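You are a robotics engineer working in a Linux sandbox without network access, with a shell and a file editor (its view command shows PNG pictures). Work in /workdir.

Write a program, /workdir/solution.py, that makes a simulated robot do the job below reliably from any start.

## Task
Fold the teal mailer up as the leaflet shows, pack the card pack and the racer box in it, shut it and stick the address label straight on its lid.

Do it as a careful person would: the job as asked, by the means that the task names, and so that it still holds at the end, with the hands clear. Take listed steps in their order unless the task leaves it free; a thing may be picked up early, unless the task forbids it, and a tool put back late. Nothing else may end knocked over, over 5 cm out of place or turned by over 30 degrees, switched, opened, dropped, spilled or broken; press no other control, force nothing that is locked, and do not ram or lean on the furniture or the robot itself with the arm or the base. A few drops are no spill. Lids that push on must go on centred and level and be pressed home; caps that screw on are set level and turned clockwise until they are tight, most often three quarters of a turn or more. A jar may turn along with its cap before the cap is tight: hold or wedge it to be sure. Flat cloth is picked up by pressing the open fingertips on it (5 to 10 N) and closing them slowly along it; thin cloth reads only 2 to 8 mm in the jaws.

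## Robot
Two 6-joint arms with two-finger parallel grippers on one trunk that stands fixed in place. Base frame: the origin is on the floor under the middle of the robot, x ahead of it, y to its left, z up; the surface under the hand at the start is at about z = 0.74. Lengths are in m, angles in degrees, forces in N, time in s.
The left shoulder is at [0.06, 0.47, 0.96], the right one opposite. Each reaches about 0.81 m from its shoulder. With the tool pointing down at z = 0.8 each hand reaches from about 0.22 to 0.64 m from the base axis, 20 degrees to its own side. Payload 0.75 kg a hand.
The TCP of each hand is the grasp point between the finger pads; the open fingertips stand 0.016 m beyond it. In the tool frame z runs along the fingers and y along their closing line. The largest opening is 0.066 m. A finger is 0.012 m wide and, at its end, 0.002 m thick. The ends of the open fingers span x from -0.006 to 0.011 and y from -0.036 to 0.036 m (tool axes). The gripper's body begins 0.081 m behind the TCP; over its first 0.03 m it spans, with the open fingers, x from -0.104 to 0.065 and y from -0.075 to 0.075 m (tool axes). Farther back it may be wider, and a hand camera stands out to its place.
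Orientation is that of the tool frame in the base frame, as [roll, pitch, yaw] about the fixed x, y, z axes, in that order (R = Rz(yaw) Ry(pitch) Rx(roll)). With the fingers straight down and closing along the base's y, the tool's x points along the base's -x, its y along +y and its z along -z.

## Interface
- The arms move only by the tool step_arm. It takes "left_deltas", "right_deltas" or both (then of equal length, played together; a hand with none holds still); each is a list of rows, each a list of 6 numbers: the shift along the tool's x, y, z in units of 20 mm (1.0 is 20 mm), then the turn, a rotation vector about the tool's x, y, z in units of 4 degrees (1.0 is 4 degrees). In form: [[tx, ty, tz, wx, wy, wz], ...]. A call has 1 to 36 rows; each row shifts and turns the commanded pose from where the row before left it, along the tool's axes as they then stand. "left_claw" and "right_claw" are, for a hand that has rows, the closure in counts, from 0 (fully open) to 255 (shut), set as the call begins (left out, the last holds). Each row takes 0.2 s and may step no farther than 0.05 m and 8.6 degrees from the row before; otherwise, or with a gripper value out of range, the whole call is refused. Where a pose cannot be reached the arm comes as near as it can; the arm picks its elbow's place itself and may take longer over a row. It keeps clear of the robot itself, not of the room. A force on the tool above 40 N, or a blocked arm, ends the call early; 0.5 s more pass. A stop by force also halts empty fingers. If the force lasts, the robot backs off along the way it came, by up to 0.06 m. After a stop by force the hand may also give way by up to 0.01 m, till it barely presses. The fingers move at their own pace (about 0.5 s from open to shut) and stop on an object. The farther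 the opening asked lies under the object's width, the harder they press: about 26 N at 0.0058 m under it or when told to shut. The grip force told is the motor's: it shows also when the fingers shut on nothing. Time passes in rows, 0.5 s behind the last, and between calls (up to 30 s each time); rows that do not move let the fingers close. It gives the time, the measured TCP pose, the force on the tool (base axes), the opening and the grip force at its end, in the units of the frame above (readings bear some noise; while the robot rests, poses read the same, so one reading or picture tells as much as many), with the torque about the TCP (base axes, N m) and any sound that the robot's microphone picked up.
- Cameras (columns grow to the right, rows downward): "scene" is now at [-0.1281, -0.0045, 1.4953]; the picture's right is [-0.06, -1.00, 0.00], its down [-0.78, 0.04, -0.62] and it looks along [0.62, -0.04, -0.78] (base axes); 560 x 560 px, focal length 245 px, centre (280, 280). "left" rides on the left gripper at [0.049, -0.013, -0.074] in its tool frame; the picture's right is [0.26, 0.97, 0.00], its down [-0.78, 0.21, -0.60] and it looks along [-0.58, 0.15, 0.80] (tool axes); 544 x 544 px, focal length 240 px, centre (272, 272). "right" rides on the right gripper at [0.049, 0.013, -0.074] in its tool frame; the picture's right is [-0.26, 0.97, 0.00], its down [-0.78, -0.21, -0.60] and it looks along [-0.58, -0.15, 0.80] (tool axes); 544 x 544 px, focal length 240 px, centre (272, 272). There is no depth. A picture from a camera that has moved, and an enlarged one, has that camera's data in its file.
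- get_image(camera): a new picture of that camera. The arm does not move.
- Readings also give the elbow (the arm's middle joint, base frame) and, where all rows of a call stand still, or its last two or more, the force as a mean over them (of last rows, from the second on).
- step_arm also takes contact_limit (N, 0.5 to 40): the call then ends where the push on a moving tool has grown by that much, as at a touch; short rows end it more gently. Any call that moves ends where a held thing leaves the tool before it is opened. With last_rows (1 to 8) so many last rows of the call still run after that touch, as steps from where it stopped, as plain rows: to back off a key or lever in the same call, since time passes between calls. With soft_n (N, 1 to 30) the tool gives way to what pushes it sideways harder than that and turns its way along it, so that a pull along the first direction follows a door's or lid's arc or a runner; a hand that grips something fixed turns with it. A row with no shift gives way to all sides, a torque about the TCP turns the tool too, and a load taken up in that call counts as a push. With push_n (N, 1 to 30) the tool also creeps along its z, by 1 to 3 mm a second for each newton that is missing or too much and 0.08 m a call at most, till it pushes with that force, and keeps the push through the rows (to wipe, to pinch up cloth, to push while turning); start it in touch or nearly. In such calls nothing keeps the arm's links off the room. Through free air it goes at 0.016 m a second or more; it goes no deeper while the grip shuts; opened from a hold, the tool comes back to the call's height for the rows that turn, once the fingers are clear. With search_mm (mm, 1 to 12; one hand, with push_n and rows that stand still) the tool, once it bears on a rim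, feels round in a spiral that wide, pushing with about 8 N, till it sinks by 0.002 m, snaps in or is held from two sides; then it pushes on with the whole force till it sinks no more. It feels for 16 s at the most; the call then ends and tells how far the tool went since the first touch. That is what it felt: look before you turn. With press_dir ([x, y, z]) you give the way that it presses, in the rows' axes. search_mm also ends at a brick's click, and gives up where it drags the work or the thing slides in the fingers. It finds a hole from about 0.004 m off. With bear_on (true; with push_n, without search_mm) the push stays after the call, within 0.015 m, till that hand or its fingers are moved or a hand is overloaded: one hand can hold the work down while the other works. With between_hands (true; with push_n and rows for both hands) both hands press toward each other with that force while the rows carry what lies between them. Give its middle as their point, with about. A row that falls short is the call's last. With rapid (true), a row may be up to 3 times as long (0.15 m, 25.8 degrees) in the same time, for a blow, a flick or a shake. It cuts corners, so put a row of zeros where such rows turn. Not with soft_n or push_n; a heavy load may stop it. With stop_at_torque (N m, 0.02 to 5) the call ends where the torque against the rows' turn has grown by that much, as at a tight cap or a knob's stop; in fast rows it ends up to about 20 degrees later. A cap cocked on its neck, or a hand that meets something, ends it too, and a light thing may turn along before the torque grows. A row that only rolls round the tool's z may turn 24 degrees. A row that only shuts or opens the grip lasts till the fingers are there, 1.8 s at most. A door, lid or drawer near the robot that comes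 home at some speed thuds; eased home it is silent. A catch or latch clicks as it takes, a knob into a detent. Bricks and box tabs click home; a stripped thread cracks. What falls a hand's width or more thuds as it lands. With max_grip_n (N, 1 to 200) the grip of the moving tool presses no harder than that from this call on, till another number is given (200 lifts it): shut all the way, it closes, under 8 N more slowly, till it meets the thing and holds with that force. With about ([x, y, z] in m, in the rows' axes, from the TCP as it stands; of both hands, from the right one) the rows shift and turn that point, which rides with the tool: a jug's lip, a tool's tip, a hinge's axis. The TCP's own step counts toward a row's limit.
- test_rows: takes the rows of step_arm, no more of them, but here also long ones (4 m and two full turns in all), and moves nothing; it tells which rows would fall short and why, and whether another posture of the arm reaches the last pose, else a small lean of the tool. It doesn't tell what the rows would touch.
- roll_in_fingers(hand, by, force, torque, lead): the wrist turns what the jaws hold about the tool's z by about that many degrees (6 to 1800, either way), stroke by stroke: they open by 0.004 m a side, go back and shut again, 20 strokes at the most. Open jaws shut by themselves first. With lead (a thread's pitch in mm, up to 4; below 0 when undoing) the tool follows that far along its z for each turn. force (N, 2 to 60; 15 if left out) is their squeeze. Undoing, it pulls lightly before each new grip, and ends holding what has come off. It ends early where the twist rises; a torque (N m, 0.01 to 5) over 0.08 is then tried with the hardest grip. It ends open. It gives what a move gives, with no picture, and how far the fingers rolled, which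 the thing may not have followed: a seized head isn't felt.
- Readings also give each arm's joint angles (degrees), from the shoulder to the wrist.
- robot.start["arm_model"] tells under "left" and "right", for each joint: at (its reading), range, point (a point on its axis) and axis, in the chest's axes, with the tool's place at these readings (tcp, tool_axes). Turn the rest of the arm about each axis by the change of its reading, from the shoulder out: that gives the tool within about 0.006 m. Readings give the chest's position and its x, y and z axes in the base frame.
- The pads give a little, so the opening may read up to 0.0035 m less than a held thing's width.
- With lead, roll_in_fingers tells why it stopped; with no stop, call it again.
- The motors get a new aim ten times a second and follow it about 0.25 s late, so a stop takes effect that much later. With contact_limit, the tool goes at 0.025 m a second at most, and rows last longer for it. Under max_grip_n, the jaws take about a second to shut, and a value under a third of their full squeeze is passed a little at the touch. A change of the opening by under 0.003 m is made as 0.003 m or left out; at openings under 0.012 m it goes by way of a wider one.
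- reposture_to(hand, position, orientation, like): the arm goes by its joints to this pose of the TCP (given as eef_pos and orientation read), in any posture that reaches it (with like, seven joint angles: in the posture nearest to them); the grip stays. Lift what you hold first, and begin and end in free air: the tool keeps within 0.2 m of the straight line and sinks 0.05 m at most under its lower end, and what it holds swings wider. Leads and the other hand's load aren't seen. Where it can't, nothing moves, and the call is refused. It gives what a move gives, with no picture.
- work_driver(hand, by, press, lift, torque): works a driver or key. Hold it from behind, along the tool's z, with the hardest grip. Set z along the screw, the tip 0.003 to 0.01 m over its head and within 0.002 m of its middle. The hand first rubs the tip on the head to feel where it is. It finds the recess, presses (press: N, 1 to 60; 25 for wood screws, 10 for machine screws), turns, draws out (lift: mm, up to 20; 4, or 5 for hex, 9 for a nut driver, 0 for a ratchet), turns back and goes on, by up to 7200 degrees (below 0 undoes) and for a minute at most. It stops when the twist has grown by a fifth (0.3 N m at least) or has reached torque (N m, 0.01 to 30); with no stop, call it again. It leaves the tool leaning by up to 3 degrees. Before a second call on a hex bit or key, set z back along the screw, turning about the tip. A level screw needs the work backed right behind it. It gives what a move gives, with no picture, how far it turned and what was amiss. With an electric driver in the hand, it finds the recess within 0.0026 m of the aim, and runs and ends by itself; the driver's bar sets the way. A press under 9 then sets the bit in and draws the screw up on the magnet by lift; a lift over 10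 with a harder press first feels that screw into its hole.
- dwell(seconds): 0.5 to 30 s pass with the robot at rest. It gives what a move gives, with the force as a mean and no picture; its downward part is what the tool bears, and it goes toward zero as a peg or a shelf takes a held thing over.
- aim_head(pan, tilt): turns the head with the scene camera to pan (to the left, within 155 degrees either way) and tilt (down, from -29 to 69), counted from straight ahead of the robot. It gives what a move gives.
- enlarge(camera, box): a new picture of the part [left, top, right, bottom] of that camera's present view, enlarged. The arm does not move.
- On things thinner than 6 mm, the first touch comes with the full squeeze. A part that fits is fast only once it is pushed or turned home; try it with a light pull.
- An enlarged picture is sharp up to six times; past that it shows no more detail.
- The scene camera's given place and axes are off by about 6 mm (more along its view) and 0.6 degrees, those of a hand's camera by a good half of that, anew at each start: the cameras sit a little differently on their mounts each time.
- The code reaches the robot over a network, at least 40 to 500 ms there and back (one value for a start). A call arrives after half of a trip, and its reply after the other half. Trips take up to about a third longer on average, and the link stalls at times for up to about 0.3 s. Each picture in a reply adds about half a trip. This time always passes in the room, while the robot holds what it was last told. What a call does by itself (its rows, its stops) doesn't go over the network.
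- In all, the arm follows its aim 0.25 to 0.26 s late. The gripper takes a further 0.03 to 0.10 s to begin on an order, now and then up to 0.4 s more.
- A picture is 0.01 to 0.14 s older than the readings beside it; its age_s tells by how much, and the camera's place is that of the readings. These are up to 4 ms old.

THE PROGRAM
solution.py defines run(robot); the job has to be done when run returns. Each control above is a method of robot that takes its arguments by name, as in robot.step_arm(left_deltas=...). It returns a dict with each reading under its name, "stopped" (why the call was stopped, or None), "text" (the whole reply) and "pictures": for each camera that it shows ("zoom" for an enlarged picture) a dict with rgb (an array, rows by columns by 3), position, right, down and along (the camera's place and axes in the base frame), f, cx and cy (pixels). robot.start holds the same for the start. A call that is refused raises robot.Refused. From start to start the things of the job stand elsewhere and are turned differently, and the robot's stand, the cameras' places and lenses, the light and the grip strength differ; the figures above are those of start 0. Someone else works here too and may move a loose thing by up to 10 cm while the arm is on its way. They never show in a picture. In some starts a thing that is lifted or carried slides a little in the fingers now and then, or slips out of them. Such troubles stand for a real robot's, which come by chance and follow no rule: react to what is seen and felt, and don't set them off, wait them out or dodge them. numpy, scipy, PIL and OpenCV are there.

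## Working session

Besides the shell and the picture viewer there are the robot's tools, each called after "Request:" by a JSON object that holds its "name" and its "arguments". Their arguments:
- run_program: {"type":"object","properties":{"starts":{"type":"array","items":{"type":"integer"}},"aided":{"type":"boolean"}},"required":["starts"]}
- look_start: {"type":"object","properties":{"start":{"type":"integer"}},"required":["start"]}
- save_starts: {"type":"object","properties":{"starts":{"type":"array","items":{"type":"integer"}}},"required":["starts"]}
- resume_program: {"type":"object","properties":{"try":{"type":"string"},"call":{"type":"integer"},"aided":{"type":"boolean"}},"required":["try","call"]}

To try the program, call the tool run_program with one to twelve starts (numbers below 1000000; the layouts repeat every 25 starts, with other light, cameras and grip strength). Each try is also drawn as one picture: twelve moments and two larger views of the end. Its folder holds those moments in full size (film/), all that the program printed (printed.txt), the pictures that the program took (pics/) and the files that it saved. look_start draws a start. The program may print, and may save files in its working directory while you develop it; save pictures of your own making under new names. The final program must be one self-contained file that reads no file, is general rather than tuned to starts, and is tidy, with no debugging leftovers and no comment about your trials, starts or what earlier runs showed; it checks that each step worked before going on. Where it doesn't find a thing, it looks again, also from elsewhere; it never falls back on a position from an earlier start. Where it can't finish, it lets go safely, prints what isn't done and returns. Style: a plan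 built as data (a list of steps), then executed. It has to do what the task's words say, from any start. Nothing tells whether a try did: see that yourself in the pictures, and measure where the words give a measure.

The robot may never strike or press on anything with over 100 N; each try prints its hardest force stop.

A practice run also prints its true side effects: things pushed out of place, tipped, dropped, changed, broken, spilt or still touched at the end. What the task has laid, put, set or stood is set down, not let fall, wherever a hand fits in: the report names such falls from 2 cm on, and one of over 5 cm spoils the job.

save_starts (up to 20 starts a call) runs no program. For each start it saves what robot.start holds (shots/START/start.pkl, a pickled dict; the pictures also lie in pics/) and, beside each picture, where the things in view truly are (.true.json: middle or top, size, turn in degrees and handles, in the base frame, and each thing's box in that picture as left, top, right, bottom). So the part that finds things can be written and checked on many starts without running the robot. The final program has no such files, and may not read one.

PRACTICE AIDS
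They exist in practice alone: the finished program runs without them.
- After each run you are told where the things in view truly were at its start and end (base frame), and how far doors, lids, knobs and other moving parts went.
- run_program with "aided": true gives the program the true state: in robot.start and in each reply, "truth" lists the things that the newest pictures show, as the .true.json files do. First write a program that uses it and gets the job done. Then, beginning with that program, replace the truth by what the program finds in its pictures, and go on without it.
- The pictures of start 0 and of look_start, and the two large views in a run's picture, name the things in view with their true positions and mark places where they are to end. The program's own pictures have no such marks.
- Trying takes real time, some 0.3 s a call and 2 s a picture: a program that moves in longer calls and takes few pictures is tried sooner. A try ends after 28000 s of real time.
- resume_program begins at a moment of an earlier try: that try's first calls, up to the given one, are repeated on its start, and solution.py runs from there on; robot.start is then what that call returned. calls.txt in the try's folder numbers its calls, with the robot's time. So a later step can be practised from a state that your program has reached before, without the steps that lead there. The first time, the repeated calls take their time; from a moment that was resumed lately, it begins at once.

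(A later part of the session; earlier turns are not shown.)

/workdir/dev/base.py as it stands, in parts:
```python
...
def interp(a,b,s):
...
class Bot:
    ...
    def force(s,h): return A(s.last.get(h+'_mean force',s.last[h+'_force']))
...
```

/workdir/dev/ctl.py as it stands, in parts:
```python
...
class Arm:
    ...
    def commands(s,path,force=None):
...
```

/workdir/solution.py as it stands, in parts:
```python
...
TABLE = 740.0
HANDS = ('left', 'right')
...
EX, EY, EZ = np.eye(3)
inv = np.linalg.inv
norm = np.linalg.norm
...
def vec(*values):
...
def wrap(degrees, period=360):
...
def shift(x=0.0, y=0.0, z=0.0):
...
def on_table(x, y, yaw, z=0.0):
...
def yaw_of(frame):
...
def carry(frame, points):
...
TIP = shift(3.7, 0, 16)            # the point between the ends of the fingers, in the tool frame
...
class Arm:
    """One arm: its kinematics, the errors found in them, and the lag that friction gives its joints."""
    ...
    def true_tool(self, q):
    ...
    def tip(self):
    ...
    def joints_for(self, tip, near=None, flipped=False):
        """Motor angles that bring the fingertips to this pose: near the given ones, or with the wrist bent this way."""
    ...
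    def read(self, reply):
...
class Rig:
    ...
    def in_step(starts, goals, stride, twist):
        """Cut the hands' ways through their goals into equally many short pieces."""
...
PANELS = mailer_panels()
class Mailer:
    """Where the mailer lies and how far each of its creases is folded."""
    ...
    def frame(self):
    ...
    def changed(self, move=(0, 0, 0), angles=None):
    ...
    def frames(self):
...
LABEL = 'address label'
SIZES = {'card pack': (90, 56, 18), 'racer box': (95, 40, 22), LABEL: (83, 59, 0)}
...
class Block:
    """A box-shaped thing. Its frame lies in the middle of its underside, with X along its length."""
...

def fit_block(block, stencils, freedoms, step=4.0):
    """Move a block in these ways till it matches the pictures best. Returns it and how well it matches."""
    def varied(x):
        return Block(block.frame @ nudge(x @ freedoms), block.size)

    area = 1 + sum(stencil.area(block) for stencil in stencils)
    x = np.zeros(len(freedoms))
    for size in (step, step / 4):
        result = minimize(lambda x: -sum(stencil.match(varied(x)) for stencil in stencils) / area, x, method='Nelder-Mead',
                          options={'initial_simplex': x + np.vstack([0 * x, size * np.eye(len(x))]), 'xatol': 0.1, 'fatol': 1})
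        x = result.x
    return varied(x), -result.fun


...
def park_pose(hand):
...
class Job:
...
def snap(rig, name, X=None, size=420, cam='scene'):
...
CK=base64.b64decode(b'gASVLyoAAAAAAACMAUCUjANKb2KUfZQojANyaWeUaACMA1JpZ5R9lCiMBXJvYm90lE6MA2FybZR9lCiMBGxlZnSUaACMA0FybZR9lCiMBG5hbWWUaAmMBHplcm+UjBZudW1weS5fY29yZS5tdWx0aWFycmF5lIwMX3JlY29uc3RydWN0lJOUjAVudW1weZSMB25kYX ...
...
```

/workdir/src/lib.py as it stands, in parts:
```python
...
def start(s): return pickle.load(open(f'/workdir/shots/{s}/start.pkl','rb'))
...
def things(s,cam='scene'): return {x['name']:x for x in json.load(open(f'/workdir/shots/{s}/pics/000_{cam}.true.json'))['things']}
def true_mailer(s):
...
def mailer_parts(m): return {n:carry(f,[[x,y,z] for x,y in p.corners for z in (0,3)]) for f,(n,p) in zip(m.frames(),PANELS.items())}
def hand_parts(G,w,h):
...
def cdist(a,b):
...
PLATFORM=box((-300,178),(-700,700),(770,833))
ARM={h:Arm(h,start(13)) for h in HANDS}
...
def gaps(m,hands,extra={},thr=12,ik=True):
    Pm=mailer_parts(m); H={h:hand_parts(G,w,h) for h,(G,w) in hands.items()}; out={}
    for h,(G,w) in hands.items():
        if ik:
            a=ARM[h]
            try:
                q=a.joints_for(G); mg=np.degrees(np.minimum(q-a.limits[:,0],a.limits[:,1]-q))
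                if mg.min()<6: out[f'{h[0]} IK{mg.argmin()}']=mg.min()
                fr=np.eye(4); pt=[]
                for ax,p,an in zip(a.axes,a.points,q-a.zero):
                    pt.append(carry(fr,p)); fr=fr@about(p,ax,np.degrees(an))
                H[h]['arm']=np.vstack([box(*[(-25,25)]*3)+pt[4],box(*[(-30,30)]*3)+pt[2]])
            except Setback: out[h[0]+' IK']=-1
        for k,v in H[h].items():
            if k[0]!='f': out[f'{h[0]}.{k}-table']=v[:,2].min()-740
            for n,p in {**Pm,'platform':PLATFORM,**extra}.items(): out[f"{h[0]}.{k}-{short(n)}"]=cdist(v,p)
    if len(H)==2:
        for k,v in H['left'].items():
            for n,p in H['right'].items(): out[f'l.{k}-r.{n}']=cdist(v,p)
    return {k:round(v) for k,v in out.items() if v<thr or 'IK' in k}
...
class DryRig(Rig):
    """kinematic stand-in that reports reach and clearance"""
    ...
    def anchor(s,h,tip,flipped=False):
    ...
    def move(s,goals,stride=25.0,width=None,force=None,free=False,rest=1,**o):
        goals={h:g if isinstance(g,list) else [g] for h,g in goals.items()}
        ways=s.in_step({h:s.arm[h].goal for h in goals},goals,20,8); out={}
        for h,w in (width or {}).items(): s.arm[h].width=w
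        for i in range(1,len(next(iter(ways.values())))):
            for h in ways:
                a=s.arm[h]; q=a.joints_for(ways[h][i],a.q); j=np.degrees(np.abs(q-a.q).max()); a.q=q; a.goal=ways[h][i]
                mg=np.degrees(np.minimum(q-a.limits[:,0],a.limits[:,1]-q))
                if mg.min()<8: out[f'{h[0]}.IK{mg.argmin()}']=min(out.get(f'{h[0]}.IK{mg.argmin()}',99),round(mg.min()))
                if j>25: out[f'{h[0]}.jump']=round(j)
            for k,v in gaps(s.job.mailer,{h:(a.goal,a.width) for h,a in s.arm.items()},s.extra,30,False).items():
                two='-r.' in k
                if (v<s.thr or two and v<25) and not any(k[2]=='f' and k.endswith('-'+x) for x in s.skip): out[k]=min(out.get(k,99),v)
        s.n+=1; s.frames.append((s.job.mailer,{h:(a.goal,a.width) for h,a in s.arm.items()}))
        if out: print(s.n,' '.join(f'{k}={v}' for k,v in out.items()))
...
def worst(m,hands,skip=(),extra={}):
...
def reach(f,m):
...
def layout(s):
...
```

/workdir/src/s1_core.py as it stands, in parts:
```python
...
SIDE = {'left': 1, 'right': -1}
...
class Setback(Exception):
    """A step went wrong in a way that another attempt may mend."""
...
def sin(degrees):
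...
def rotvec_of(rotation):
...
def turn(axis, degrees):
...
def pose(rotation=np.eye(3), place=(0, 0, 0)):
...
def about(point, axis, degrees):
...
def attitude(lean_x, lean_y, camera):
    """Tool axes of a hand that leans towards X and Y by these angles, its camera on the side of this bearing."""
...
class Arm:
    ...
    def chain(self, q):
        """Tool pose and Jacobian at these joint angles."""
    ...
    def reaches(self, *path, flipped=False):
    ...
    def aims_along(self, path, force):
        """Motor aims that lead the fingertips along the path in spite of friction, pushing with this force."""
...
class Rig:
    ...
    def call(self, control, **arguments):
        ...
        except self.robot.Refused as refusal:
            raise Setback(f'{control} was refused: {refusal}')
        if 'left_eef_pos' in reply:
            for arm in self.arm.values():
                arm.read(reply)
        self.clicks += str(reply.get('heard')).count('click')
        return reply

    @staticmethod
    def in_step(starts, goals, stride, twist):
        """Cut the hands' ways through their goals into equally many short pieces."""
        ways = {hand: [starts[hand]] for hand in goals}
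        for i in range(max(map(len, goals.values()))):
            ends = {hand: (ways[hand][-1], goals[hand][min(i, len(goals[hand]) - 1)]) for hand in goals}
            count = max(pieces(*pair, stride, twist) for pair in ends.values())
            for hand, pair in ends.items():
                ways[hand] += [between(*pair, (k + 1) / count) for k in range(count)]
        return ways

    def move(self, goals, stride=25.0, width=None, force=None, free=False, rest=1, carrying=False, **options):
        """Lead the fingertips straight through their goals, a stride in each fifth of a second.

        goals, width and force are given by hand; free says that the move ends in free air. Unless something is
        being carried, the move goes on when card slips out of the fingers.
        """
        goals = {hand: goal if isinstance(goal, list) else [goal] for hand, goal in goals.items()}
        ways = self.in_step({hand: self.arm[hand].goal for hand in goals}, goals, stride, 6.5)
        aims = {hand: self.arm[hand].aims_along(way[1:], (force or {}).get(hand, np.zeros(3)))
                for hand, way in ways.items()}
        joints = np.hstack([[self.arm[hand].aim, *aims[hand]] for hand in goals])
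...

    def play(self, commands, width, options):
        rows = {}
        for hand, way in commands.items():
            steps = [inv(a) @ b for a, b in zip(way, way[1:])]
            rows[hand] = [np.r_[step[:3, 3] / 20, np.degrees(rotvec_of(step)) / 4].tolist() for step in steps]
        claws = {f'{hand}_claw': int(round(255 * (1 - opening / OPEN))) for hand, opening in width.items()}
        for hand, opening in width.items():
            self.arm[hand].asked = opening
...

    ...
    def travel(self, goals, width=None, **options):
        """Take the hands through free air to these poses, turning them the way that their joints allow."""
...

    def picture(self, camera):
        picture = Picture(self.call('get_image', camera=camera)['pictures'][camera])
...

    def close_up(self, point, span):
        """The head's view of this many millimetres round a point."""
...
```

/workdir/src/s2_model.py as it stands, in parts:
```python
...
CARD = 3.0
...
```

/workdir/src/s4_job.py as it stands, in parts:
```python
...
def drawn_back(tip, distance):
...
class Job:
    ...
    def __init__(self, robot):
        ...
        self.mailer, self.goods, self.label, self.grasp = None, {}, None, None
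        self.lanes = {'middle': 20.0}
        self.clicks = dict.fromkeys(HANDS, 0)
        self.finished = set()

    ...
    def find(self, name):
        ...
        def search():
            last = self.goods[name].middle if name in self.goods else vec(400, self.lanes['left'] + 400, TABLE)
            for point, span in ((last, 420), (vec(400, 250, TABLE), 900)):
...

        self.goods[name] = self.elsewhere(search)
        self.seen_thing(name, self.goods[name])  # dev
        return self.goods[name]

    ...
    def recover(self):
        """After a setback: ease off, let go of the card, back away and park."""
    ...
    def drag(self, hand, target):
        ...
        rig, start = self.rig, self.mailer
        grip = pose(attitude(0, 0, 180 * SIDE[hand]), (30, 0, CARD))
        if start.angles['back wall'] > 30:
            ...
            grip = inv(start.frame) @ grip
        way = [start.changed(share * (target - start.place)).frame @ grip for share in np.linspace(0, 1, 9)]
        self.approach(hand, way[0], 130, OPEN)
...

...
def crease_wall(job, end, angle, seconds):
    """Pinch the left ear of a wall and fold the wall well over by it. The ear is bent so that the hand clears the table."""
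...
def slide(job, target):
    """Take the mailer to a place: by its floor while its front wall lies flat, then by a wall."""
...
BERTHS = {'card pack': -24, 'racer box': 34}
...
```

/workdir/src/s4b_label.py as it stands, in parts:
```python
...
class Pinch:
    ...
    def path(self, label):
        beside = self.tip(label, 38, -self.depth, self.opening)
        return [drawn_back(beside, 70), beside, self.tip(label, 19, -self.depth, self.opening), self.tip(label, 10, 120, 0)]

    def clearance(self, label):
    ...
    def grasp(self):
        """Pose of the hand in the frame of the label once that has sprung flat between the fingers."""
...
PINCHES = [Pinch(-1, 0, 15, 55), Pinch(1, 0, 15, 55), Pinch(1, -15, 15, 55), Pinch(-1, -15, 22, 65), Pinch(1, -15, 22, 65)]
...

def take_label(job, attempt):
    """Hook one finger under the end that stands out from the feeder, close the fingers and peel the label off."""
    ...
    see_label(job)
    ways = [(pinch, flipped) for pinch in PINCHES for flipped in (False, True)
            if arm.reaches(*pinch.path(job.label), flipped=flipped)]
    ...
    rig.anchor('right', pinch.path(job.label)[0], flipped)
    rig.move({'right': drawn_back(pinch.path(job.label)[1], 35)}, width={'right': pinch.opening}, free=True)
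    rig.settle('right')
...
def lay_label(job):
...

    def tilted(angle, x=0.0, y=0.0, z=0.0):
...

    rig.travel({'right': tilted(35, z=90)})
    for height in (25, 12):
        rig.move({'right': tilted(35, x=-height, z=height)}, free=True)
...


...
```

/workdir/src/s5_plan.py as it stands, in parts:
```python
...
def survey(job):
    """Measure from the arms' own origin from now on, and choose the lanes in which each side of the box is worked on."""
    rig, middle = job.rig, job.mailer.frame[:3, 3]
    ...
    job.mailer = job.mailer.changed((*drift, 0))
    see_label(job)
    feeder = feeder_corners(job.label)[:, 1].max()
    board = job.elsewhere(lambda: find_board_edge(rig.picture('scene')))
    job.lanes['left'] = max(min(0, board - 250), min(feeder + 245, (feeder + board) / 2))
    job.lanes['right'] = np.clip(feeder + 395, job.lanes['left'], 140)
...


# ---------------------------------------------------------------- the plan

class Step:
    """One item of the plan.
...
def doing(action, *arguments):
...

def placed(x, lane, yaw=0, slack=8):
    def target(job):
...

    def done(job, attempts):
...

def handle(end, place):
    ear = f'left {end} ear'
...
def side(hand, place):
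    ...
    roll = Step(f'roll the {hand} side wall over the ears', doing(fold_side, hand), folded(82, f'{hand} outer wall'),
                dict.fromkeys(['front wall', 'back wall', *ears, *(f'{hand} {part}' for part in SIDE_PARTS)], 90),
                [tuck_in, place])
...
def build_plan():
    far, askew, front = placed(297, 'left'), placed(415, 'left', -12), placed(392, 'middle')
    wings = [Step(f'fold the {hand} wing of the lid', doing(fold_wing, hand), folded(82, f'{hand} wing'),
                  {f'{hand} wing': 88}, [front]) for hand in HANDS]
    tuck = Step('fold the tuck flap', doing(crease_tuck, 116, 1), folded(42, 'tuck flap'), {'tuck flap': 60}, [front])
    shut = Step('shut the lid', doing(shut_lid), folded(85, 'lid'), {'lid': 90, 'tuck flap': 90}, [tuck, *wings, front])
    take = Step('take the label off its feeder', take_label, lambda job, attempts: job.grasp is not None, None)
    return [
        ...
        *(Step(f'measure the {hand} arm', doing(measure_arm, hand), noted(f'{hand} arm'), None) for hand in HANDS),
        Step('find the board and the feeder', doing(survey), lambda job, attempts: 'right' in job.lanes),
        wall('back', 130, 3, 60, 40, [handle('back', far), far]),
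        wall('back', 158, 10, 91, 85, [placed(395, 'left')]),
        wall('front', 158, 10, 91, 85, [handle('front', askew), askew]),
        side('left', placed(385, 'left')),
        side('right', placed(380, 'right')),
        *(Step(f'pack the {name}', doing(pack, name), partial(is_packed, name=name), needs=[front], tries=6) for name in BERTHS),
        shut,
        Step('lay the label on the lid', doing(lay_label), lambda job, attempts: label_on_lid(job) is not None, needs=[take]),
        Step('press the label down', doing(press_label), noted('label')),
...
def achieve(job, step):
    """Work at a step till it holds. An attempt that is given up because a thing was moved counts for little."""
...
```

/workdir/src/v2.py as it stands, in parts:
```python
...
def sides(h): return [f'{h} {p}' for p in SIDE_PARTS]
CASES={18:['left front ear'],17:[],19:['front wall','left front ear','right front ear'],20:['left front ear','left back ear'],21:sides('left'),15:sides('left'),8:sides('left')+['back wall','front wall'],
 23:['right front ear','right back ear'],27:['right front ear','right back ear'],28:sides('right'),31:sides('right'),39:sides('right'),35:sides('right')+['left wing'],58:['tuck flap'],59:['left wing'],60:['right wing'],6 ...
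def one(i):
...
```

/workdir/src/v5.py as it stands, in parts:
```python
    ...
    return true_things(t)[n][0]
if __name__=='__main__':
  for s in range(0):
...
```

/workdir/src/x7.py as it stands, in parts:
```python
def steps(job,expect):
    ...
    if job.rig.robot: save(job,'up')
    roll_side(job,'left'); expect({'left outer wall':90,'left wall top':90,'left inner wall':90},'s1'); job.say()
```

```bash
cd /workdir/src; sed -i "s/lambda job, attempts: label_on_lid(job) is not None, needs=\[take\])/lambda job, attempts: label_on_lid(job) is not None, needs=[shut, take])/" s5_plan.py
cat > d0_dev.py <<'E'


# ---- dev layer
import pickle, os, time
np.set_printoptions(precision=2, suppress=True, linewidth=220)
LOG = open('log.txt', 'w') if not os.environ.get('OFFLINE') else None
def note(*a): print(*a, file=LOG, flush=True)
def short(n): return ''.join(x[0] for x in n.split())
class Spy:
    def __init__(s, robot, n=0):
        s._r = robot; s.start = robot.start; s.Refused = robot.Refused; s.n = n; s.truth = {}; s.now = {}; s.fresh = set(); s.eat(robot.start); s.last = robot.start
    def eat(s, r):
        if r.get('truth'):
            s.now = {x['name'].replace('teal mailer ', '').replace('lid wing', 'wing'): x for x in r['truth']}
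            for k, x in s.now.items():
                if k in s.truth and k not in PANELS and 'centre' in x and 'centre' in s.truth[k]:
                    d = (vec(*x['centre']) - s.truth[k]['centre']) * 1000
                    if norm(d) > 15 and k != LABEL: note('   jump', s.n, k, d.round(), round(x.get('yaw', 0) - s.truth[k].get('yaw', 0)), 'tilt', x.get('tilt'))
            s.truth.update(s.now); s.fresh |= set(s.now)
    def __getattr__(s, k):
        f = getattr(s._r, k)
        def g(**a):
            s.n += 1; r = f(**a); s.eat(r); s.last = r if 'clock' in r and 'left_eef_pos' in r else s.last
            if r.get('stopped'): note('STOP', s.n, r['stopped'][:110])
            for kk, v in r.items():
                if not ('times; it has' in kk or kk.startswith(('left_', 'right_', 'chest', 'head', 'left joints', 'right joints', 'stopped')) or kk in ('text', 'clock', 'truth', 'pictures', 'arm_model', 'stops so far', 'taken')): note('NOTE', s.n, kk, ':', v)
            return r
        return g
    def angles(s):
        return ' '.join(f"{short(k)}={x['now']:.0f}" for k, x in s.now.items() if 'now' in x and abs(x['now']) > 1.5)
    def mailer(s):
        m = s.truth['teal mailer']
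        return Mailer(m['centre'][0] * 1000, m['centre'][1] * 1000, m['yaw'] + 90, {k: x['now'] for k, x in s.truth.items() if k in PANELS and 'now' in x})
def true_things(t):
    out = {}
    for n, extra in (('card pack', 90), ('racer box', 0), (LABEL, 90)):
        if n in t: x = t[n]; out[n] = Block(on_table(x['centre'][0] * 1000, x['centre'][1] * 1000, x['yaw'] + extra, x['centre'][2] * 1000 - SIZES[n][2] / 2 - TABLE), SIZES[n])
    return out
KINDS = (Arm, Rig, Mailer, Job, Block, Picture)
def plain(o):
    if isinstance(o, Picture): return ('@', 'Picture', dict(camera=o.camera, focal=o.focal, centre=o.centre, rgb=[0] * len(o.rgb)))
    if isinstance(o, KINDS): return ('@', type(o).__name__, plain({k: v for k, v in o.__dict__.items() if k != 'robot'}))
    if isinstance(o, dict): return {k: plain(v) for k, v in o.items()}
    return o
def full(o):
    if isinstance(o, tuple) and len(o) == 3 and isinstance(o[0], str) and o[0] == '@':
        x = object.__new__(globals()[o[1]]); x.__dict__.update(full(o[2])); return x
    if isinstance(o, dict): return {k: full(v) for k, v in o.items()}
    return o
def save(job):
    r = job.rig.robot; pickle.dump((plain(job), r.n, r.truth), open(f'ck_{r.n}.pkl', 'wb'))
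def restore(blob, robot):
    j, n, truth = pickle.loads(blob); job = full(j); job.rig.robot = None
    if robot is not None:
        job.rig.robot = Spy(robot, n); job.rig.robot.truth = truth | job.rig.robot.truth
    return job
def guarded(f):
    def run(robot):
        try: f(restore(CK, robot) if CK else Job(Spy(robot)))
        except Exception:
            import traceback; note("\n".join(l[:170] for l in traceback.format_exc().splitlines() if "^^" not in l and "~~" not in l)[-900:])
    return run
SNAP = [False]; UNTIL = [99]; T0 = time.time()
def _snap(job, h, X=None, span=220):
    job.rig.close_up(job.rig.arm[h].tip[:3, 3] if X is None else X, span); R = job.rig.robot
    if X is None and LABEL in R.now: L = R.now[LABEL]; note('  snap', R.n, *[L.get(k) for k in ('centre', 'yaw', 'tilt')], job.rig.arm[h].tip[:3, 3].round(), job.rig.arm[h].force.round())
def _say(job, h='right', panel='floor', outward=EZ):
    R = job.rig.robot; a = job.rig.arm[h]
    if SNAP[0]:
        job.snap(h, carry(job.mailer.frame, (0, 0, 60)), 420); m = R.mailer(); t = a.tip; t = t @ shift(0, np.sign(t[:3, 1] @ outward) * a.width / 2, 0)
        note('  say', R.n, f"{R.angles()} at {(m.place).round()} tip {carry(inv(m.frames()[list(PANELS).index(panel)]),t[:3,3]).round(1)} F {a.force.round()} w {a.width:.1f}")
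def _begin(job, step, attempts):
    R = job.rig.robot; save(job); note(f'== {R.n} t{R.last.get("clock"):.0f} r{time.time()-T0:.0f} {step.name} #{attempts}')
def _seen(job, pictures, m):
    R = job.rig.robot
    pickle.dump(dict(cams=[p.camera for p in pictures], job=plain(job), seen=m and plain(m), truth=R.truth), open(f'look_{R.n}.pkl', 'wb'))
    if m is None: return
    t = R.mailer() if 'teal mailer' in R.truth else m
    note('look', R.n, m.place.round(), (m.place - t.place).round(), ' '.join(f"{short(k)}={v:.0f}" + (f"/{t.angles[k]:.0f}" if k in R.fresh and abs(v - t.angles[k]) > 2.5 else '' if k in R.fresh else '?') for k, v in m.angles.items() if (abs(v) > 4 or abs(t.angles[k]) > 4) and (v != 90 or k in R.fresh and abs(t.angles[k] - 90) > 5)))
    R.fresh = set()
def _seen_thing(job, name, b, *more):
    R = job.rig.robot; t = true_things(R.truth).get(name, b); drift = (job.mailer.place - R.mailer().place) if 'teal mailer' in R.truth else vec(0, 0, 0)
    note('  thing', R.n, name[:5], b.frame[:3, 3].round(), round(yaw_of(b.frame)), 'err', ((b.frame - t.frame)[:3, 3] - (*drift[:2], 0)).round(1), round(wrap(yaw_of(b.frame) - yaw_of(t.frame) - drift[2], 180), 1), *[np.round(x, 2) for x in more])
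Job.say, Job.snap, Job.begin, Job.seen, Job.seen_thing = _say, _snap, _begin, _seen, _seen_thing
@guarded
def run(job):
    plan = build_plan()
    for job.index in range(getattr(job, 'index', 0), min(len(plan), UNTIL[0])):
        try: achieve(job, plan[job.index])
        except (Setback, Stuck) as trouble:
            note('GAVE UP', trouble); job.recover(); return
    save(job); note('DONE', job.rig.robot.n, job.rig.robot.last.get('clock'), round(time.time() - T0))
E
cat > mk.py <<'E'
#!/usr/bin/env python3
# mk.py [extra code or file] [run call]  -> solution.py
import sys,glob,base64,pickle,py_compile,os
os.chdir('/workdir/src')
s=''.join(open(f).read() for f in sorted(glob.glob('s[0-9]*.py')))+open('d0_dev.py').read()
if len(sys.argv)>2:
    d=sorted(glob.glob(f'/workdir/runs/{sys.argv[2]}*'))[0]; b=open(f'{d}/ck_{sys.argv[3]}.pkl','rb').read()
    s+=f"import base64\nCK=base64.b64decode({base64.b64encode(b)!r})\n"; print('resume',os.path.basename(d),'call',pickle.loads(b)[1])
else: s+="CK=None\n"
x=sys.argv[1] if len(sys.argv)>1 else ''
open('/workdir/solution.py','w').write(s+(open(x).read() if x.endswith('.py') else x+'\n')); py_compile.compile('/workdir/solution.py',doraise=True); print('built')
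E
cat > dp.py <<'E'
# dry run of the whole plan over layouts
from lib import *
import sys,io,contextlib
note=lambda *a:None
def go(s,thr=8):
    m=true_mailer(s); F,B,I=layout(s); T=true_things(things(s))
    j=Job.__new__(Job); j.mailer=m; j.rig=DryRig(j,thr); j.rig.clicks=0; j.goods={}; j.grasp=None; j.clicks=dict.fromkeys(HANDS,2); j.finished=set(); j.label=T[LABEL]
    for k in ('say','snap','check','seen_thing'): setattr(j,k,lambda *a,**k:None)
    j.find=lambda n:T[n]; j.rig.picture=j.rig.close_up=lambda *a:None
    j.rig.extra={'feeder':F,'board':B,'card':I[0],'racer':I[1]}; j.rig.only=('feeder','board','card','racer','platform','r.','IK','jump')
    feeder,board=F[:,1].max(),B[:,1].min()
    j.lanes={'middle':20.,'left':max(min(0, board - 250), min(feeder + 245, (feeder + board) / 2))}; j.lanes['right']=np.clip(feeder + 395, j.lanes['left'], 140)
    g=globals(); g['Stencil']=lambda *a,**k:None; g['fit_block']=lambda b,*a:(b,1); g['see_label']=lambda j:None
    out=[]; did=set()
    def ach(st):
        if id(st) in did or not st.name.startswith(('pack','lay','press','lock')) and st.done(j,0): return
        for n in st.needs: ach(n)
        if not st.name.startswith('slide'): did.add(id(st))
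        only=j.rig.only
        if st.name.startswith('pack'):
            n=st.name[9:]; j.rig.extra.pop(n.split()[0]); j.rig.only=only+('-lw','-lid','-tf','-bw','-low'); j.rig.held=SIZES[n][1]
        j.rig.worst={}
        try: st.act(j,0)
        except Setback as e: out.append(f'{st.name[:22]}!{str(e)[4:]}'); [j.rig.anchor(h,park_pose(h)) for h in HANDS]
        j.rig.only=only; j.rig.held=None
        if j.rig.worst: out.append(st.name[:22]+': '+' '.join(f'{k}={v}' for k,v in j.rig.worst.items()))
        j.mailer=j.mailer.changed(angles=(st.folds or {})|({'right back ear':-25} if 'back wall' in st.name else {'right front ear':-19} if 'front wall' in st.name else {}))
    for st in build_plan()[4:][slice(*RANGE)]: ach(st)
    print(s,{k:round(v) for k,v in j.lanes.items() if k!='middle'},' | '.join(out),flush=True)
def move(s,goals,stride=25.0,width=None,force=None,free=False,rest=1,**o):
    goals={h:g if isinstance(g,list) else [g] for h,g in goals.items()}
    ways=s.in_step({h:s.arm[h].goal for h in goals},goals,30,10); out=s.worst
    for h,w in (width or {}).items(): s.arm[h].width=w
    for i in range(1,len(next(iter(ways.values())))):
        for h in ways:
            a=s.arm[h]; q=a.joints_for(ways[h][i],a.q); j=np.degrees(np.abs(q-a.q).max()); a.q=q; a.goal=ways[h][i]
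            mg=np.degrees(np.minimum(q-a.limits[:,0],a.limits[:,1]-q))
            if mg.min()<3: out[f'{h[0]}.IK{mg.argmin()}']=min(out.get(f'{h[0]}.IK{mg.argmin()}',99),round(mg.min()))
            if j>45: out[f'{h[0]}.jump']=round(j)
            H=hand_parts(a.goal,a.width,h); P={'platform':PLATFORM,**s.extra}
            if getattr(s,'held',None): P|={n:v for n,v in mailer_parts(s.job.mailer).items() if n in('left wing','lid','tuck flap','back wall','left outer wall')}
            for k,v in H.items():
                for n,p in P.items():
                    d=cdist(v,p)
                    if d<s.thr and not (k[0]=='f' and (n=='board' and s.held or n=='feeder' and h=='right' and a.goal[2,3]<835 and d>2)): key=f'{h[0]}.{k}-{short(n)}'; out[key]=min(out.get(key,99),round(d))
DryRig.move=move; DryRig.held=None
def _grip(s,h,w,**k): s.arm[h].width=s.held if s.held and w==0 else w
DryRig.grip=_grip; DryRig.insist=lambda s,h,p,*a:p
Arm.tip=property(lambda a:a.goal if hasattr(a,'goal') else a.true_tool(a.q)@TIP)
label_on_lid=lambda j:shift(1,0,67.5)
RANGE=(None,)
if __name__=='__main__':
    for s in eval(sys.argv[1]): go(s)
E
sed -i "s/^def short(n).*/def short(n): return ''.join(x[0] for x in n.split()) if ' ' in n else n/" lib.py
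export OMP_NUM_THREADS=1; time (python3 dp.py "range(0,25,2)" > /tmp/a.txt 2>&1 & python3 dp.py "range(1,25,2)" > /tmp/b.txt 2>&1; wait); cat /tmp/a.txt /tmp/b.txt | sort -n | cut -c1-520
```

```text
                                               ~~~^^^^
                                               ~~~^^^^
                                    ~~~~~~~^^^^^^^^^^^^^^^^^^^^^^^^^^^^^^^^^^^^^^^
                                    ~~~~~~~^^^^^^^^^^^^^^^^^^^^^^^^^^^^^^^^^^^^^^^
                                 ~~~~~~^^^^^^^^^^^^^^^^^
                                 ~~~~~~^^^^^^^^^^^^^^^^^
                                ~~^^^
                                ~~^^^
                           ^^^^^^^^^^^
                           ^^^^^^^^^^^
         ~~~~~~^^^^^
         ~~~~~~^^^^^
    for s in eval(sys.argv[1]): go(s)
    for s in eval(sys.argv[1]): go(s)
    for st in build_plan()[4:][slice(*RANGE)]: ach(st)
    for st in build_plan()[4:][slice(*RANGE)]: ach(st)
    hue, strength, value = picture.hsv
    hue, strength, value = picture.hsv
    return lambda job, attempts: action(job, *arguments)
    return lambda job, attempts: action(job, *arguments)
    seen, match = fit_block(thing, [Stencil(rig.picture('left'), name, job.mailer)], ON_THE_FLAT, 2)
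    seen, match = fit_block(thing, [Stencil(rig.picture('left'), name, job.mailer)], ON_THE_FLAT, 2)
    thing = pick_up(job, name, home)
    thing = pick_up(job, name, home)
    try: st.act(j,0)
    try: st.act(j,0)
  File "/workdir/src/dp.py", line 23, in ach
  File "/workdir/src/dp.py", line 23, in ach
  File "/workdir/src/dp.py", line 28, in go
  File "/workdir/src/dp.py", line 28, in go
  File "/workdir/src/dp.py", line 53, in <module>
  File "/workdir/src/dp.py", line 53, in <module>
  File "/workdir/src/s2c_things.py", line 32, in __init__
  File "/workdir/src/s2c_things.py", line 32, in __init__
  File "/workdir/src/s4_job.py", line 498, in pick_up
  File "/workdir/src/s4_job.py", line 498, in pick_up
  File "/workdir/src/s4_job.py", line 525, in pack
  File "/workdir/src/s4_job.py", line 525, in pack
  File "/workdir/src/s5_plan.py", line 62, in <lambda>
  File "/workdir/src/s5_plan.py", line 62, in <lambda>
AttributeError: 'NoneType' object has no attribute 'hsv'
AttributeError: 'NoneType' object has no attribute 'hsv'
Traceback (most recent call last):
Traceback (most recent call last):
follow [0. 0.] [380.    25.32   0.  ]
follow [0. 0.] [380.    25.32   0.  ]
follow [0. 0.] [380.    40.63   0.  ]
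follow [0. 0.] [380.    40.63   0.  ]
follow [0. 0.] [385.   -39.71   0.  ]
follow [0. 0.] [385.   -39.71   0.  ]
follow [0. 0.] [385.   0.   0.]
follow [0. 0.] [385.   0.   0.]
thumb 7 [0. 0. 0.]
thumb 7 [0. 0. 0.]
thumb 7 [0. 0. 0.]
thumb 7 [0. 0. 0.]
real	0m3.219s
user	0m5.978s
sys	0m0.152s
```

```bash
cd /workdir/src; sed -i '2s/.*/exec(open("\/workdir\/src\/lib.py").read())/' dp.py; export OMP_NUM_THREADS=1; time (python3 dp.py "range(0,25,2)" > /tmp/a.txt 2>&1 & python3 dp.py "range(1,25,2)" > /tmp/b.txt 2>&1; wait); cat /tmp/a.txt /tmp/b.txt | grep -v '^ *[~^]' | sort -s -n | cut -c1-560 | head -30
```

```text
0 {'left': -40, 'right': 41} slide the mailer to wh: r.cube-platform=0 | roll the left side wal: l.rail-card=4 | pack the card pack: l.cube-tf=5 l.cube-lid=5 | pack the racer box: l.cube-tf=5 l.cube-lid=5 | take the label off its: r.f--feeder=1
1 {'left': 0, 'right': 25} slide the mailer to wh: l.cube-platform=0 | roll the left side wal: l.f+-racer=1 l.rail-racer=0 | pack the card pack: l.cube-tf=5 l.cube-lid=5 | pack the racer box: l.cube-tf=5 l.cube-lid=5 | take the label off its: r.f--feeder=1
2 {'left': -38, 'right': 88} slide the mailer to wh: r.cube-platform=0 | roll the left side wal: l.f+-racer=6 l.rail-racer=0 | pack the card pack: l.cube-tf=5 l.cube-lid=5 | pack the racer box: l.cube-tf=5 l.cube-lid=5 | take the label off its: r.f--feeder=1
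3 {'left': 0, 'right': 106} slide the mailer to wh: l.cube-platform=0 | roll the left side wal: l.f+-racer=6 l.rail-racer=0 | pack the card pack: l.cube-tf=5 l.cube-lid=5 | pack the racer box: l.cube-tf=5 l.cube-lid=5 | take the label off its: r.f+-feeder=1 | lay the label on the l!right hand cannot reach [425.  14. 922.]
4 {'left': -44, 'right': 101} slide the mailer to wh: r.cube-platform=0 | pack the card pack: l.cube-tf=5 l.cube-lid=5 | pack the racer box: l.cube-tf=5 l.cube-lid=5 | take the label off its: r.f--feeder=1
5 {'left': 0, 'right': 73} slide the mailer to wh: l.cube-platform=0 | roll the left side wal: l.rail-card=4 | pack the card pack: l.cube-tf=5 l.cube-lid=5 | pack the racer box: l.cube-tf=5 l.cube-lid=5 | take the label off its: r.f+-feeder=1 | lay the label on the l!right hand cannot reach [425.  14. 922.]
6 {'left': -65, 'right': -50} slide the mailer to wh: r.cube-platform=0 | roll the left side wal: l.rail-card=4 | pack the card pack: l.cube-tf=5 l.cube-lid=5 | pack the racer box: l.cube-tf=5 l.cube-lid=5 | take the label off its: r.f--feeder=1
7 {'left': 0, 'right': 133} slide the mailer to wh: l.cube-platform=0 | pack the card pack: l.cube-tf=5 l.cube-lid=5 | pack the racer box: l.cube-tf=5 l.cube-lid=5 | take the label off its: r.f--feeder=1
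8 {'left': -56, 'right': 3} slide the mailer to wh: r.cube-platform=0 | pack the card pack: l.cube-tf=5 l.cube-lid=5 | pack the racer box: l.cube-tf=5 l.cube-lid=5 | take the label off its: r.f--feeder=0 r.f--platform=0 r.f+-feeder=0
9 {'left': -39, 'right': 48} slide the mailer to wh: r.cube-platform=0 | roll the left side wal: l.rail-racer=0 | pack the card pack: l.cube-tf=5 l.cube-lid=5 | pack the racer box: l.cube-tf=5 l.cube-lid=5 | take the label off its: r.f--feeder=1
10 {'left': -78, 'right': 16} fold the back wall: l.IK5=3 | slide the mailer to wh: r.cube-platform=0 | roll the left side wal: l.rail-card=4 | pack the card pack: l.d405-lw=0 l.cube-tf=5 l.cube-lid=5 | pack the racer box: l.cube-tf=5 l.cube-lid=5 | take the label off its: r.f--feeder=1
11 {'left': 0, 'right': 122} slide the mailer to wh: l.cube-platform=0 | pack the card pack: l.cube-tf=5 l.cube-lid=5 | pack the racer box: l.d405-lw=4 l.cube-tf=5 l.cube-lid=5 | take the label off its: r.f--feeder=1
12 {'left': -105, 'right': 44} fold the back wall!left hand cannot reach [435.  83. 840.] | slide the mailer to wh: r.cube-platform=0 | fold the front wall: l.cube-board=7 | roll the left side wal: l.rail-racer=0 | pack the card pack: l.cube-tf=5 l.cube-lid=5 | pack the racer box: l.cube-tf=5 l.cube-lid=5 | take the label off its: r.f+-feeder=1 | lay the label on the l!right hand cannot reach [425.  14. 922.]
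13 {'left': -6, 'right': 109} slide the mailer to wh: l.cube-platform=0 | fold the front wall: l.cube-board=8 | roll the left side wal: l.f+-card=8 l.rail-card=4 | pack the card pack: l.cube-tf=5 l.cube-lid=5 | pack the racer box: l.cube-tf=5 l.cube-lid=5 | take the label off its: r.f--feeder=1
14 {'left': -48, 'right': 40} slide the mailer to wh: r.cube-platform=0 | roll the left side wal: l.rail-card=4 | pack the card pack: l.cube-tf=5 l.cube-lid=5 | pack the racer box: l.d405-lw=0 l.cube-tf=5 l.cube-lid=5 | take the label off its: r.f+-feeder=0 | lay the label on the l: r.IK5=3
15 {'left': -51, 'right': 46} slide the mailer to wh: r.cube-platform=0 | roll the left side wal: l.rail-card=4 | pack the card pack: l.cube-tf=5 l.cube-lid=5 | pack the racer box: l.cube-tf=5 l.cube-lid=5 | take the label off its: r.f--feeder=1
16 {'left': -50, 'right': 62} slide the mailer to wh: r.cube-platform=0 | pack the card pack: l.cube-tf=5 l.cube-lid=5 | pack the racer box: l.cube-tf=5 l.cube-lid=5 | take the label off its: r.f--feeder=1
17 {'left': 0, 'right': 121} slide the mailer to wh: l.cube-platform=0 | pack the card pack: l.cube-tf=5 l.cube-lid=5 | pack the racer box: l.cube-tf=5 l.cube-lid=5 | take the label off its: r.f--feeder=1
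18 {'left': -37, 'right': 39} slide the mailer to wh: r.cube-platform=0 | roll the left side wal: l.rail-racer=0 | pack the card pack: l.cube-tf=5 l.cube-lid=5 | pack the racer box: l.cube-tf=5 l.cube-lid=5 | take the label off its: r.f--feeder=1
19 {'left': -79, 'right': 71} fold the back wall: l.IK5=3 | slide the mailer to wh: r.cube-platform=0 | fold the front wall: l.rail-card=7 l.cube-board=5 | pack the card pack: l.cube-tf=5 l.cube-lid=5 | pack the racer box: l.cube-tf=5 l.cube-lid=5 | take the label off its: r.f--feeder=1
20 {'left': 0, 'right': 140} slide the mailer to wh: l.cube-platform=0 | pack the card pack: l.cube-tf=5 l.cube-lid=5 | pack the racer box: l.cube-tf=5 l.cube-lid=5 | take the label off its: r.f+-feeder=1 | lay the label on the l!right hand cannot reach [425.  14. 922.]
21 {'left': -62, 'right': 24} slide the mailer to wh: r.cube-platform=0 | roll the left side wal: l.rail-card=4 | pack the card pack: l.cube-tf=5 l.cube-lid=5 | pack the racer box: l.cube-tf=5 l.cube-lid=5 | take the label off its: r.f--feeder=1
22 {'left': -44, 'right': 101} slide the mailer to wh: r.cube-platform=0 | roll the left side wal: l.rail-card=4 | pack the card pack: l.cube-tf=5 l.cube-lid=5 | pack the racer box: l.d405-lw=3 l.cube-tf=5 l.cube-lid=5 | take the label off its: r.f--feeder=1
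23 {'left': 0, 'right': 114} slide the mailer to wh: l.cube-platform=0 | pack the card pack: l.cube-tf=5 l.cube-lid=5 | pack the racer box: l.cube-tf=5 l.cube-lid=5 | take the label off its: r.f--feeder=1
24 {'left': -47, 'right': 74} slide the mailer to wh: r.cube-platform=0 | pack the card pack: l.cube-tf=5 l.cube-lid=5 | pack the racer box: l.cube-tf=5 l.cube-lid=5 | take the label off its: r.f--feeder=1
real	0m56.298s
user	1m47.608s
sys	0m0.413s
```

```bash
cd /workdir; grep -l "test_rows" runs/*/calls.txt; for d in $(grep -l "test_rows" runs/*/calls.txt | tail -1); do cut -c1-420 $(dirname $d)/log.txt | head -14; done
cd src; cat > l4.py <<'E'
from lib import *
note=lambda *a:None
for s in range(25):
    L=true_things(things(s))[LABEL]; A=ARM['right']
    print(s,*[f"{p.clearance(L):.0f}{'n'*A.reaches(*p.path(L))}{'f'*A.reaches(*p.path(L),flipped=True)}" for p in PINCHES],end=' | ')
print()
for yaw in (0,10,-10):
  home=on_table(392,20,yaw,67.5)
  for p in PINCHES:
    g=pose(turn(EZ, 90 + 90 * p.side)) @ p.grasp()
    T=lambda a,x=0,y=0,z=0: home@shift(x,y,z)@about(29.5*EY,EX,-a)@g
    path=[T(35,z=90),T(35,x=-25,z=25),T(35),T(30,y=-5,z=-14),drawn_back(T(30,y=-35),60)]
    o=[]
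    for fl in (False,True):
        try: o.append(np.degrees(A.joints_for(T(35),flipped=fl)).round().astype(int)); o.append(A.reaches(*path,flipped=fl))
        except Setback: o.append('X')
    print(yaw,p.side,*o)
for y0 in (-105,-80):
  for x,yaw in ((297,0),(297,8),(297,-8),(315,0),(285,0)):
    print(y0,x,yaw,reach(lambda j:(setattr(j,'check',lambda:0),crease_wall(j,'back',130,3)),Mailer(x,y0,yaw,{'left back ear':55})),end=' | ')
E
sed -i '1s/.*/exec(open("lib.py").read())/' l4.py; python3 l4.py
```

```text
runs/063_start13/calls.txt
-1 -1 ['stopped', 'text', 'right hand would fall short', 'truth', 'pictures']
right hand would fall short: row 1 (row 1: the arm would meet the robot's body; short by 0.008 m and 2.0 degrees; no clear posture reaches the last pose from here; it does with the tool turned by [-14.0, 5.0, -1.0] degrees about the base axes)
1 -1 ['stopped', 'text', 'every row is in reach', 'truth', 'pictures']
every row is in reach
1 1 ['stopped', 'text', 'every row is in reach', 'truth', 'pictures']
every row is in reach
0 82nf 56nf 78nf 110nf 86nf | 1 39nf 72nf 99nf 64n 95nf | 2 17nf 7nf 21nf 32n 23nf | 3 14n 40nf 51nf 29n 53nf | 4 22nf 6nf 20nf 36n 22nf | 5 -2n 18nf 31n 6n 28n | 6 58nf 44nf 63nf 74nf 67nf | 7 85nf 19nf 35nf 105nf 44n | 8 -1nf -1nf 5nf 6nf 6nf | 9 61n 128nf 155n 91n 148nf | 10 101nf 76nf 100nf 129nf 108n | 11 28n 93nf 120n 51n 113n | 12 -1n 21nf 34n 6n 31n | 13 18n 44nf 51nf 38n 56nf | 14 14nf 9nf 23nf 29nf 24nf | 15 15nf -1nf 11nf 29nf 13nf | 16 58nf 6nf 16nf 66nf 24n | 17 22n 26nf 45nf 43n 45nf | 18 58nf 44nf 51nf 67nf 56nf | 19 42n 69nf 95nf 70n 93nf | 20 -1n 44n 59n 6n 56n | 21 42n 137nf 161n 73n 153n | 22 128nf 75nf 99nf 153nf 110n | 23 26n 91nf 118n 49n 111n | 24 58nf 10nf 16nf 70nf 28n | 
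0 -1 [ 48  33 105 108  27 -45] True [ 48  33 105 -72 -27 135] True
0 1 [ 38  45  81  72  49 165] False [  38   45   81 -108  -49  -15] True
0 1 [ 43  38  94  92  31 148] True [ 43  38  94 -88 -31 -32] True
0 -1 [ 45  36 100  90  36 -30] True [ 45  36 100 -90 -36 150] True
0 1 [ 41  41  89  82  38 157] False [ 41  41  89 -98 -38 -23] True
10 -1 [ 44  35 101  92  36 -38] True [ 44  35 101 -88 -36 142] True
10 1 [ 37  50  70  65  60 168] False [  37   50   70 -115  -60  -12] True
10 1 [ 41  42  86  79  40 154] True [  41   42   86 -101  -40  -26] True
10 -1 [ 42  39  93  78  46 -27] True [  42   39   93 -102  -46  153] True
10 1 [ 39  45  80  72  48 161] False [  39   45   80 -108  -48  -19] True
-10 -1 [ 53  32 108 132  20 -60] True [ 53  32 108 -48 -20 120] True
-10 1 [ 40  40  90  82  39 162] False [ 40  40  90 -98 -39 -18] True
-10 1 [ 46  36 100 110  22 138] True [ 46  36 100 -70 -22 -42] True
-10 -1 [ 49  34 104 106  27 -37] True [ 49  34 104 -74 -27 143] True
-10 1 [ 43  37  96  95  29 151] False [ 43  37  96 -85 -29 -29] True
-105 297 0 Xl[435 83 840 ] | -105 297 8 3l5/31 | -105 297 -8 Xl[460 62 840 ] | -105 315 0 Xl[453 83 840 ] | -105 285 0 Xl[423 83 840 ] | -80 297 0 2l5/39 | -80 297 8 7l5/33 | -80 297 -8 Xl[460 87 840 ] | -80 315 0 Xl[453 108 840 ] | -80 285 0 4l5/38 | 
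```

```bash
cd /workdir/src; cat > ed.py <<'E'
def sub(f,a,b,n=1):
    s=open(f).read(); assert s.count(a)>=1,(f,a); open(f,'w').write(s.replace(a,b) if n==0 else s.replace(a,b,n))
def cut(f,a,b,new):
    s=open(f).read(); i=s.index(a); j=s.index(b,i) if b else len(s); open(f,'w').write(s[:i]+new+s[j:])
E
python3 - <<'E'
from ed import *
f='s1_core.py'
sub(f,'''    def play(self, commands, width, options):
        rows = {}
        for hand, way in commands.items():
            steps = [inv(a) @ b for a, b in zip(way, way[1:])]
            rows[hand] = [np.r_[step[:3, 3] / 20, np.degrees(rotvec_of(step)) / 4].tolist() for step in steps]
''','''    @staticmethod
    def rows(way):
        steps = [inv(a) @ b for a, b in zip(way, way[1:])]
        return [np.r_[step[:3, 3] / 20, np.degrees(rotvec_of(step)) / 4].tolist() for step in steps]

    def allows(self, hand, path):
        """Whether the robot, which keeps clear of its own body, would let the fingertips take this path."""
        arm = self.arm[hand]
        way = [arm.command] + [arm.chain(aim)[0] for aim in arm.aims_along(path, np.zeros(3))]
        return 'every row is in reach' in self.call('test_rows', **{f'{hand}_deltas': self.rows(way)})['text']

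    def play(self, commands, width, options):
        rows = {hand: self.rows(way) for hand, way in commands.items()}
''')
f='s4_job.py'
sub(f,"""        self.lanes = {'middle': 20.0}
""","""        self.places = {}
""")
sub(f,"vec(400, self.lanes['left'] + 400, TABLE)","vec(400, self.places['packing'][1] + 380, TABLE)")
cut(f,"        grip = pose(attitude(0, 0, 180 * SIDE[hand]), (30, 0, CARD))","        way = [start.changed","""        grip = pose(attitude(0, 0, 180), (30, 0, CARD))
        if start.angles['back wall'] > 30:
            lean = np.interp(start.angles['back wall'], (65, 88), (-10, -28))
            grip = pose(attitude(lean, 0, 180), (-22, 15 * SIDE[hand], CARD + 5.2 * sin(-lean)))
""")
f='s4b_label.py'
sub(f,"[drawn_back(beside, 70), beside,","[drawn_back(beside, 120), beside,")
cut(f,"    ways = [(pinch, flipped)","    rig.move({'right': drawn_back(pinch.path(job.label)[1], 35)}","""    for pinch in sorted(PINCHES, key=lambda pinch: -min(pinch.clearance(job.label), 12)):
        if rig.enter('right', pinch.path(job.label)) and rig.allows('right', pinch.path(job.label)):
            break
    else:
        raise Setback('the label is out of reach')
    note('pinch', PINCHES.index(pinch), arm.flipped, [round(p.clearance(job.label)) for p in PINCHES])  # dev
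""")
sub(f,"def take_label(job, attempt):","def take_label(job):")
sub(f,"""    rig.travel({'right': tilted(35, z=90)})
""","""    if not rig.enter('right', [tilted(35, z=120), tilted(35, x=-25), tilted(30, y=-35, z=-14)]):
        raise Setback('the lid is out of reach')
""")
f='s1_core.py'
sub(f,'''    def picture(self, camera):''','''    def enter(self, hand, path):
        """Go to the start of a path with the wrist bent the way that lets the hand follow it, if there is one."""
        for flipped in (False, True):
            if self.arm[hand].reaches(*path, flipped=flipped):
                self.anchor(hand, path[0], flipped)
                return True
        return False

    def picture(self, camera):''')
f='s5_plan.py'
cut(f,"    job.lanes['left'] = max","\n\n# ---------------------------------------------------------------- the plan","""    flat = max(min(0, board - 245), min(feeder + 245, (feeder + board) / 2))
    left = min(flat, max(board - 280, feeder + 245, -100))
    job.places = {'back ear': vec(297, flat, -flat / 9), 'back wall': vec(395, flat, 0), 'front wall': vec(415, flat, -12),
                  'left side': vec(385, left, 0), 'right side': vec(380, np.clip(feeder + 395, flat, 140), 0),
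                  'packing': vec(392, min(20, board - 240), 0), 'lid': vec(392, 20, 0)}
    note('survey', drift, feeder, board, [p[1].round() for p in job.places.values()])  # dev
""")
sub(f,"choose the lanes in which each side of the box is worked on","choose where on the table each part of the work is done")
cut(f,"def placed(x, lane","def handle(",'''def placed(work):
    def done(job, attempts):
        miss = job.mailer.place - job.places[work]
        return norm(miss[:2]) < 8 + 4 * attempts and abs(miss[2]) < 4 + attempts

    return Step(f'slide the mailer into place for the {work}', lambda job, attempts: slide(job, job.places[work]), done, tries=5)


''')
sub(f,"far, askew, front = placed(297, 'left'), placed(415, 'left', -12), placed(392, 'middle')","far, askew, front = placed('back ear'), placed('front wall'), placed('lid')")
sub(f,"[placed(395, 'left')]","[placed('back wall')]")
sub(f,"side('left', placed(385, 'left')),\n        side('right', placed(380, 'right')),","*(side(hand, placed(f'{hand} side')) for hand in HANDS),")
sub(f,"partial(is_packed, name=name), needs=[front], tries=6) for name in BERTHS),","partial(is_packed, name=name), needs=[placed('packing')], tries=6)\n          for name in BERTHS),")
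sub(f,"'right' in job.lanes","bool(job.places)")
sub(f,"feeder', take_label,","feeder', doing(take_label),")
f='dp.py'
cut(f,"    j.lanes={","    g=globals()","""    src=open('s5_plan.py').read(); a=src.index('    flat = max('); exec('if 1:\\n'+src[a:src.index("    note('survey'")],dict(globals(),job=j,feeder=feeder,board=board))
    j.rig.allows=lambda *a:True
""")
sub(f,"{k:round(v) for k,v in j.lanes.items() if k!='middle'}","[round(j.places[k][1]) for k in ('back wall','left side','right side','packing')]")
sub(f,"if d<s.thr and","if d<s.thr and not (k=='cube' and n in('lid','tuck flap') and d>3) and")
sub(f,"and d>2))","and d>0.3))")
E
export OMP_NUM_THREADS=1; (python3 dp.py "range(0,25,2)" > /tmp/a.txt 2>&1 & python3 dp.py "range(1,25,2)" > /tmp/b.txt 2>&1; wait); cat /tmp/a.txt /tmp/b.txt | grep -v '^ *[~^]' | sort -s -n | cut -c1-360 | head -30; python3 mk.py
```

```text
0 [-35, -70, 41, -30] roll the left side wal: l.rail-card=4 | pack the card pack!left hand cannot reach [395. -54. 750.]
1 [0, -27, 25, 13] roll the left side wal: l.rail-racer=0
2 [-33, -62, 88, -28] roll the left side wal: l.rail-racer=0 | pack the card pack!left hand cannot reach [395. -52. 750.]
3 [0, -14, 106, 20] roll the left side wal: l.rail-racer=0
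4 [-39, -49, 101, -34] pack the card pack!left hand cannot reach [395. -58. 750.]
5 [0, -15, 73, 20] roll the left side wal: l.rail-card=4
6 [-60, -95, -50, -55] roll the left side wal: l.rail-card=4 | pack the card pack!left hand cannot reach [395. -79. 750.]
7 [0, 0, 133, 20] 
8 [-51, -86, 3, -46] pack the card pack!left hand cannot reach [395. -70. 750.] | take the label off its: r.f--platform=0 r.f--feeder=0 r.f+-feeder=0
9 [-34, -69, 48, -29] roll the left side wal: l.rail-racer=2 | pack the card pack!left hand cannot reach [395. -53. 750.]
10 [-73, -100, 16, -68] roll the left side wal: l.rail-card=6 | pack the card pack!left hand cannot reach [395. -92. 750.]
11 [0, -28, 122, 11] pack the racer box: l.d405-lw=5
12 [-100, -100, 44, -95] fold the front wall: l.cube-board=5 | roll the left side wal: l.f+-racer=8 l.rail-racer=0 | pack the card pack!left hand cannot reach [ 395. -119.  750.] | pack the racer box!left hand cannot reach [395. -61. 754.]
13 [-1, -36, 109, 4] fold the front wall: l.cube-board=6 | roll the left side wal: l.rail-card=4
14 [-43, -78, 40, -38] roll the left side wal: l.rail-card=6 | pack the card pack!left hand cannot reach [395. -62. 750.]
15 [-46, -81, 46, -41] roll the left side wal: l.rail-card=4 | pack the card pack!left hand cannot reach [395. -65. 750.]
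16 [-45, -80, 62, -40] pack the card pack!left hand cannot reach [395. -64. 750.]
17 [0, 0, 121, 20] 
18 [-32, -67, 39, -27] fold the front wall: l.cube-board=8 | roll the left side wal: l.rail-racer=0 | pack the card pack!left hand cannot reach [395. -51. 750.]
19 [-78, -79, 71, -73] fold the front wall: l.rail-card=7 l.cube-board=5 | pack the card pack!left hand cannot reach [395. -97. 750.]
20 [0, 0, 140, 20] 
21 [-57, -92, 24, -52] roll the left side wal: l.rail-card=6 | pack the card pack!left hand cannot reach [395. -76. 750.]
22 [-39, -49, 101, -34] roll the left side wal: l.rail-card=4 | pack the card pack!left hand cannot reach [395. -58. 750.]
23 [0, 0, 114, 20] 
24 [-42, -76, 74, -37] pack the card pack!left hand cannot reach [395. -61. 750.]
built
```

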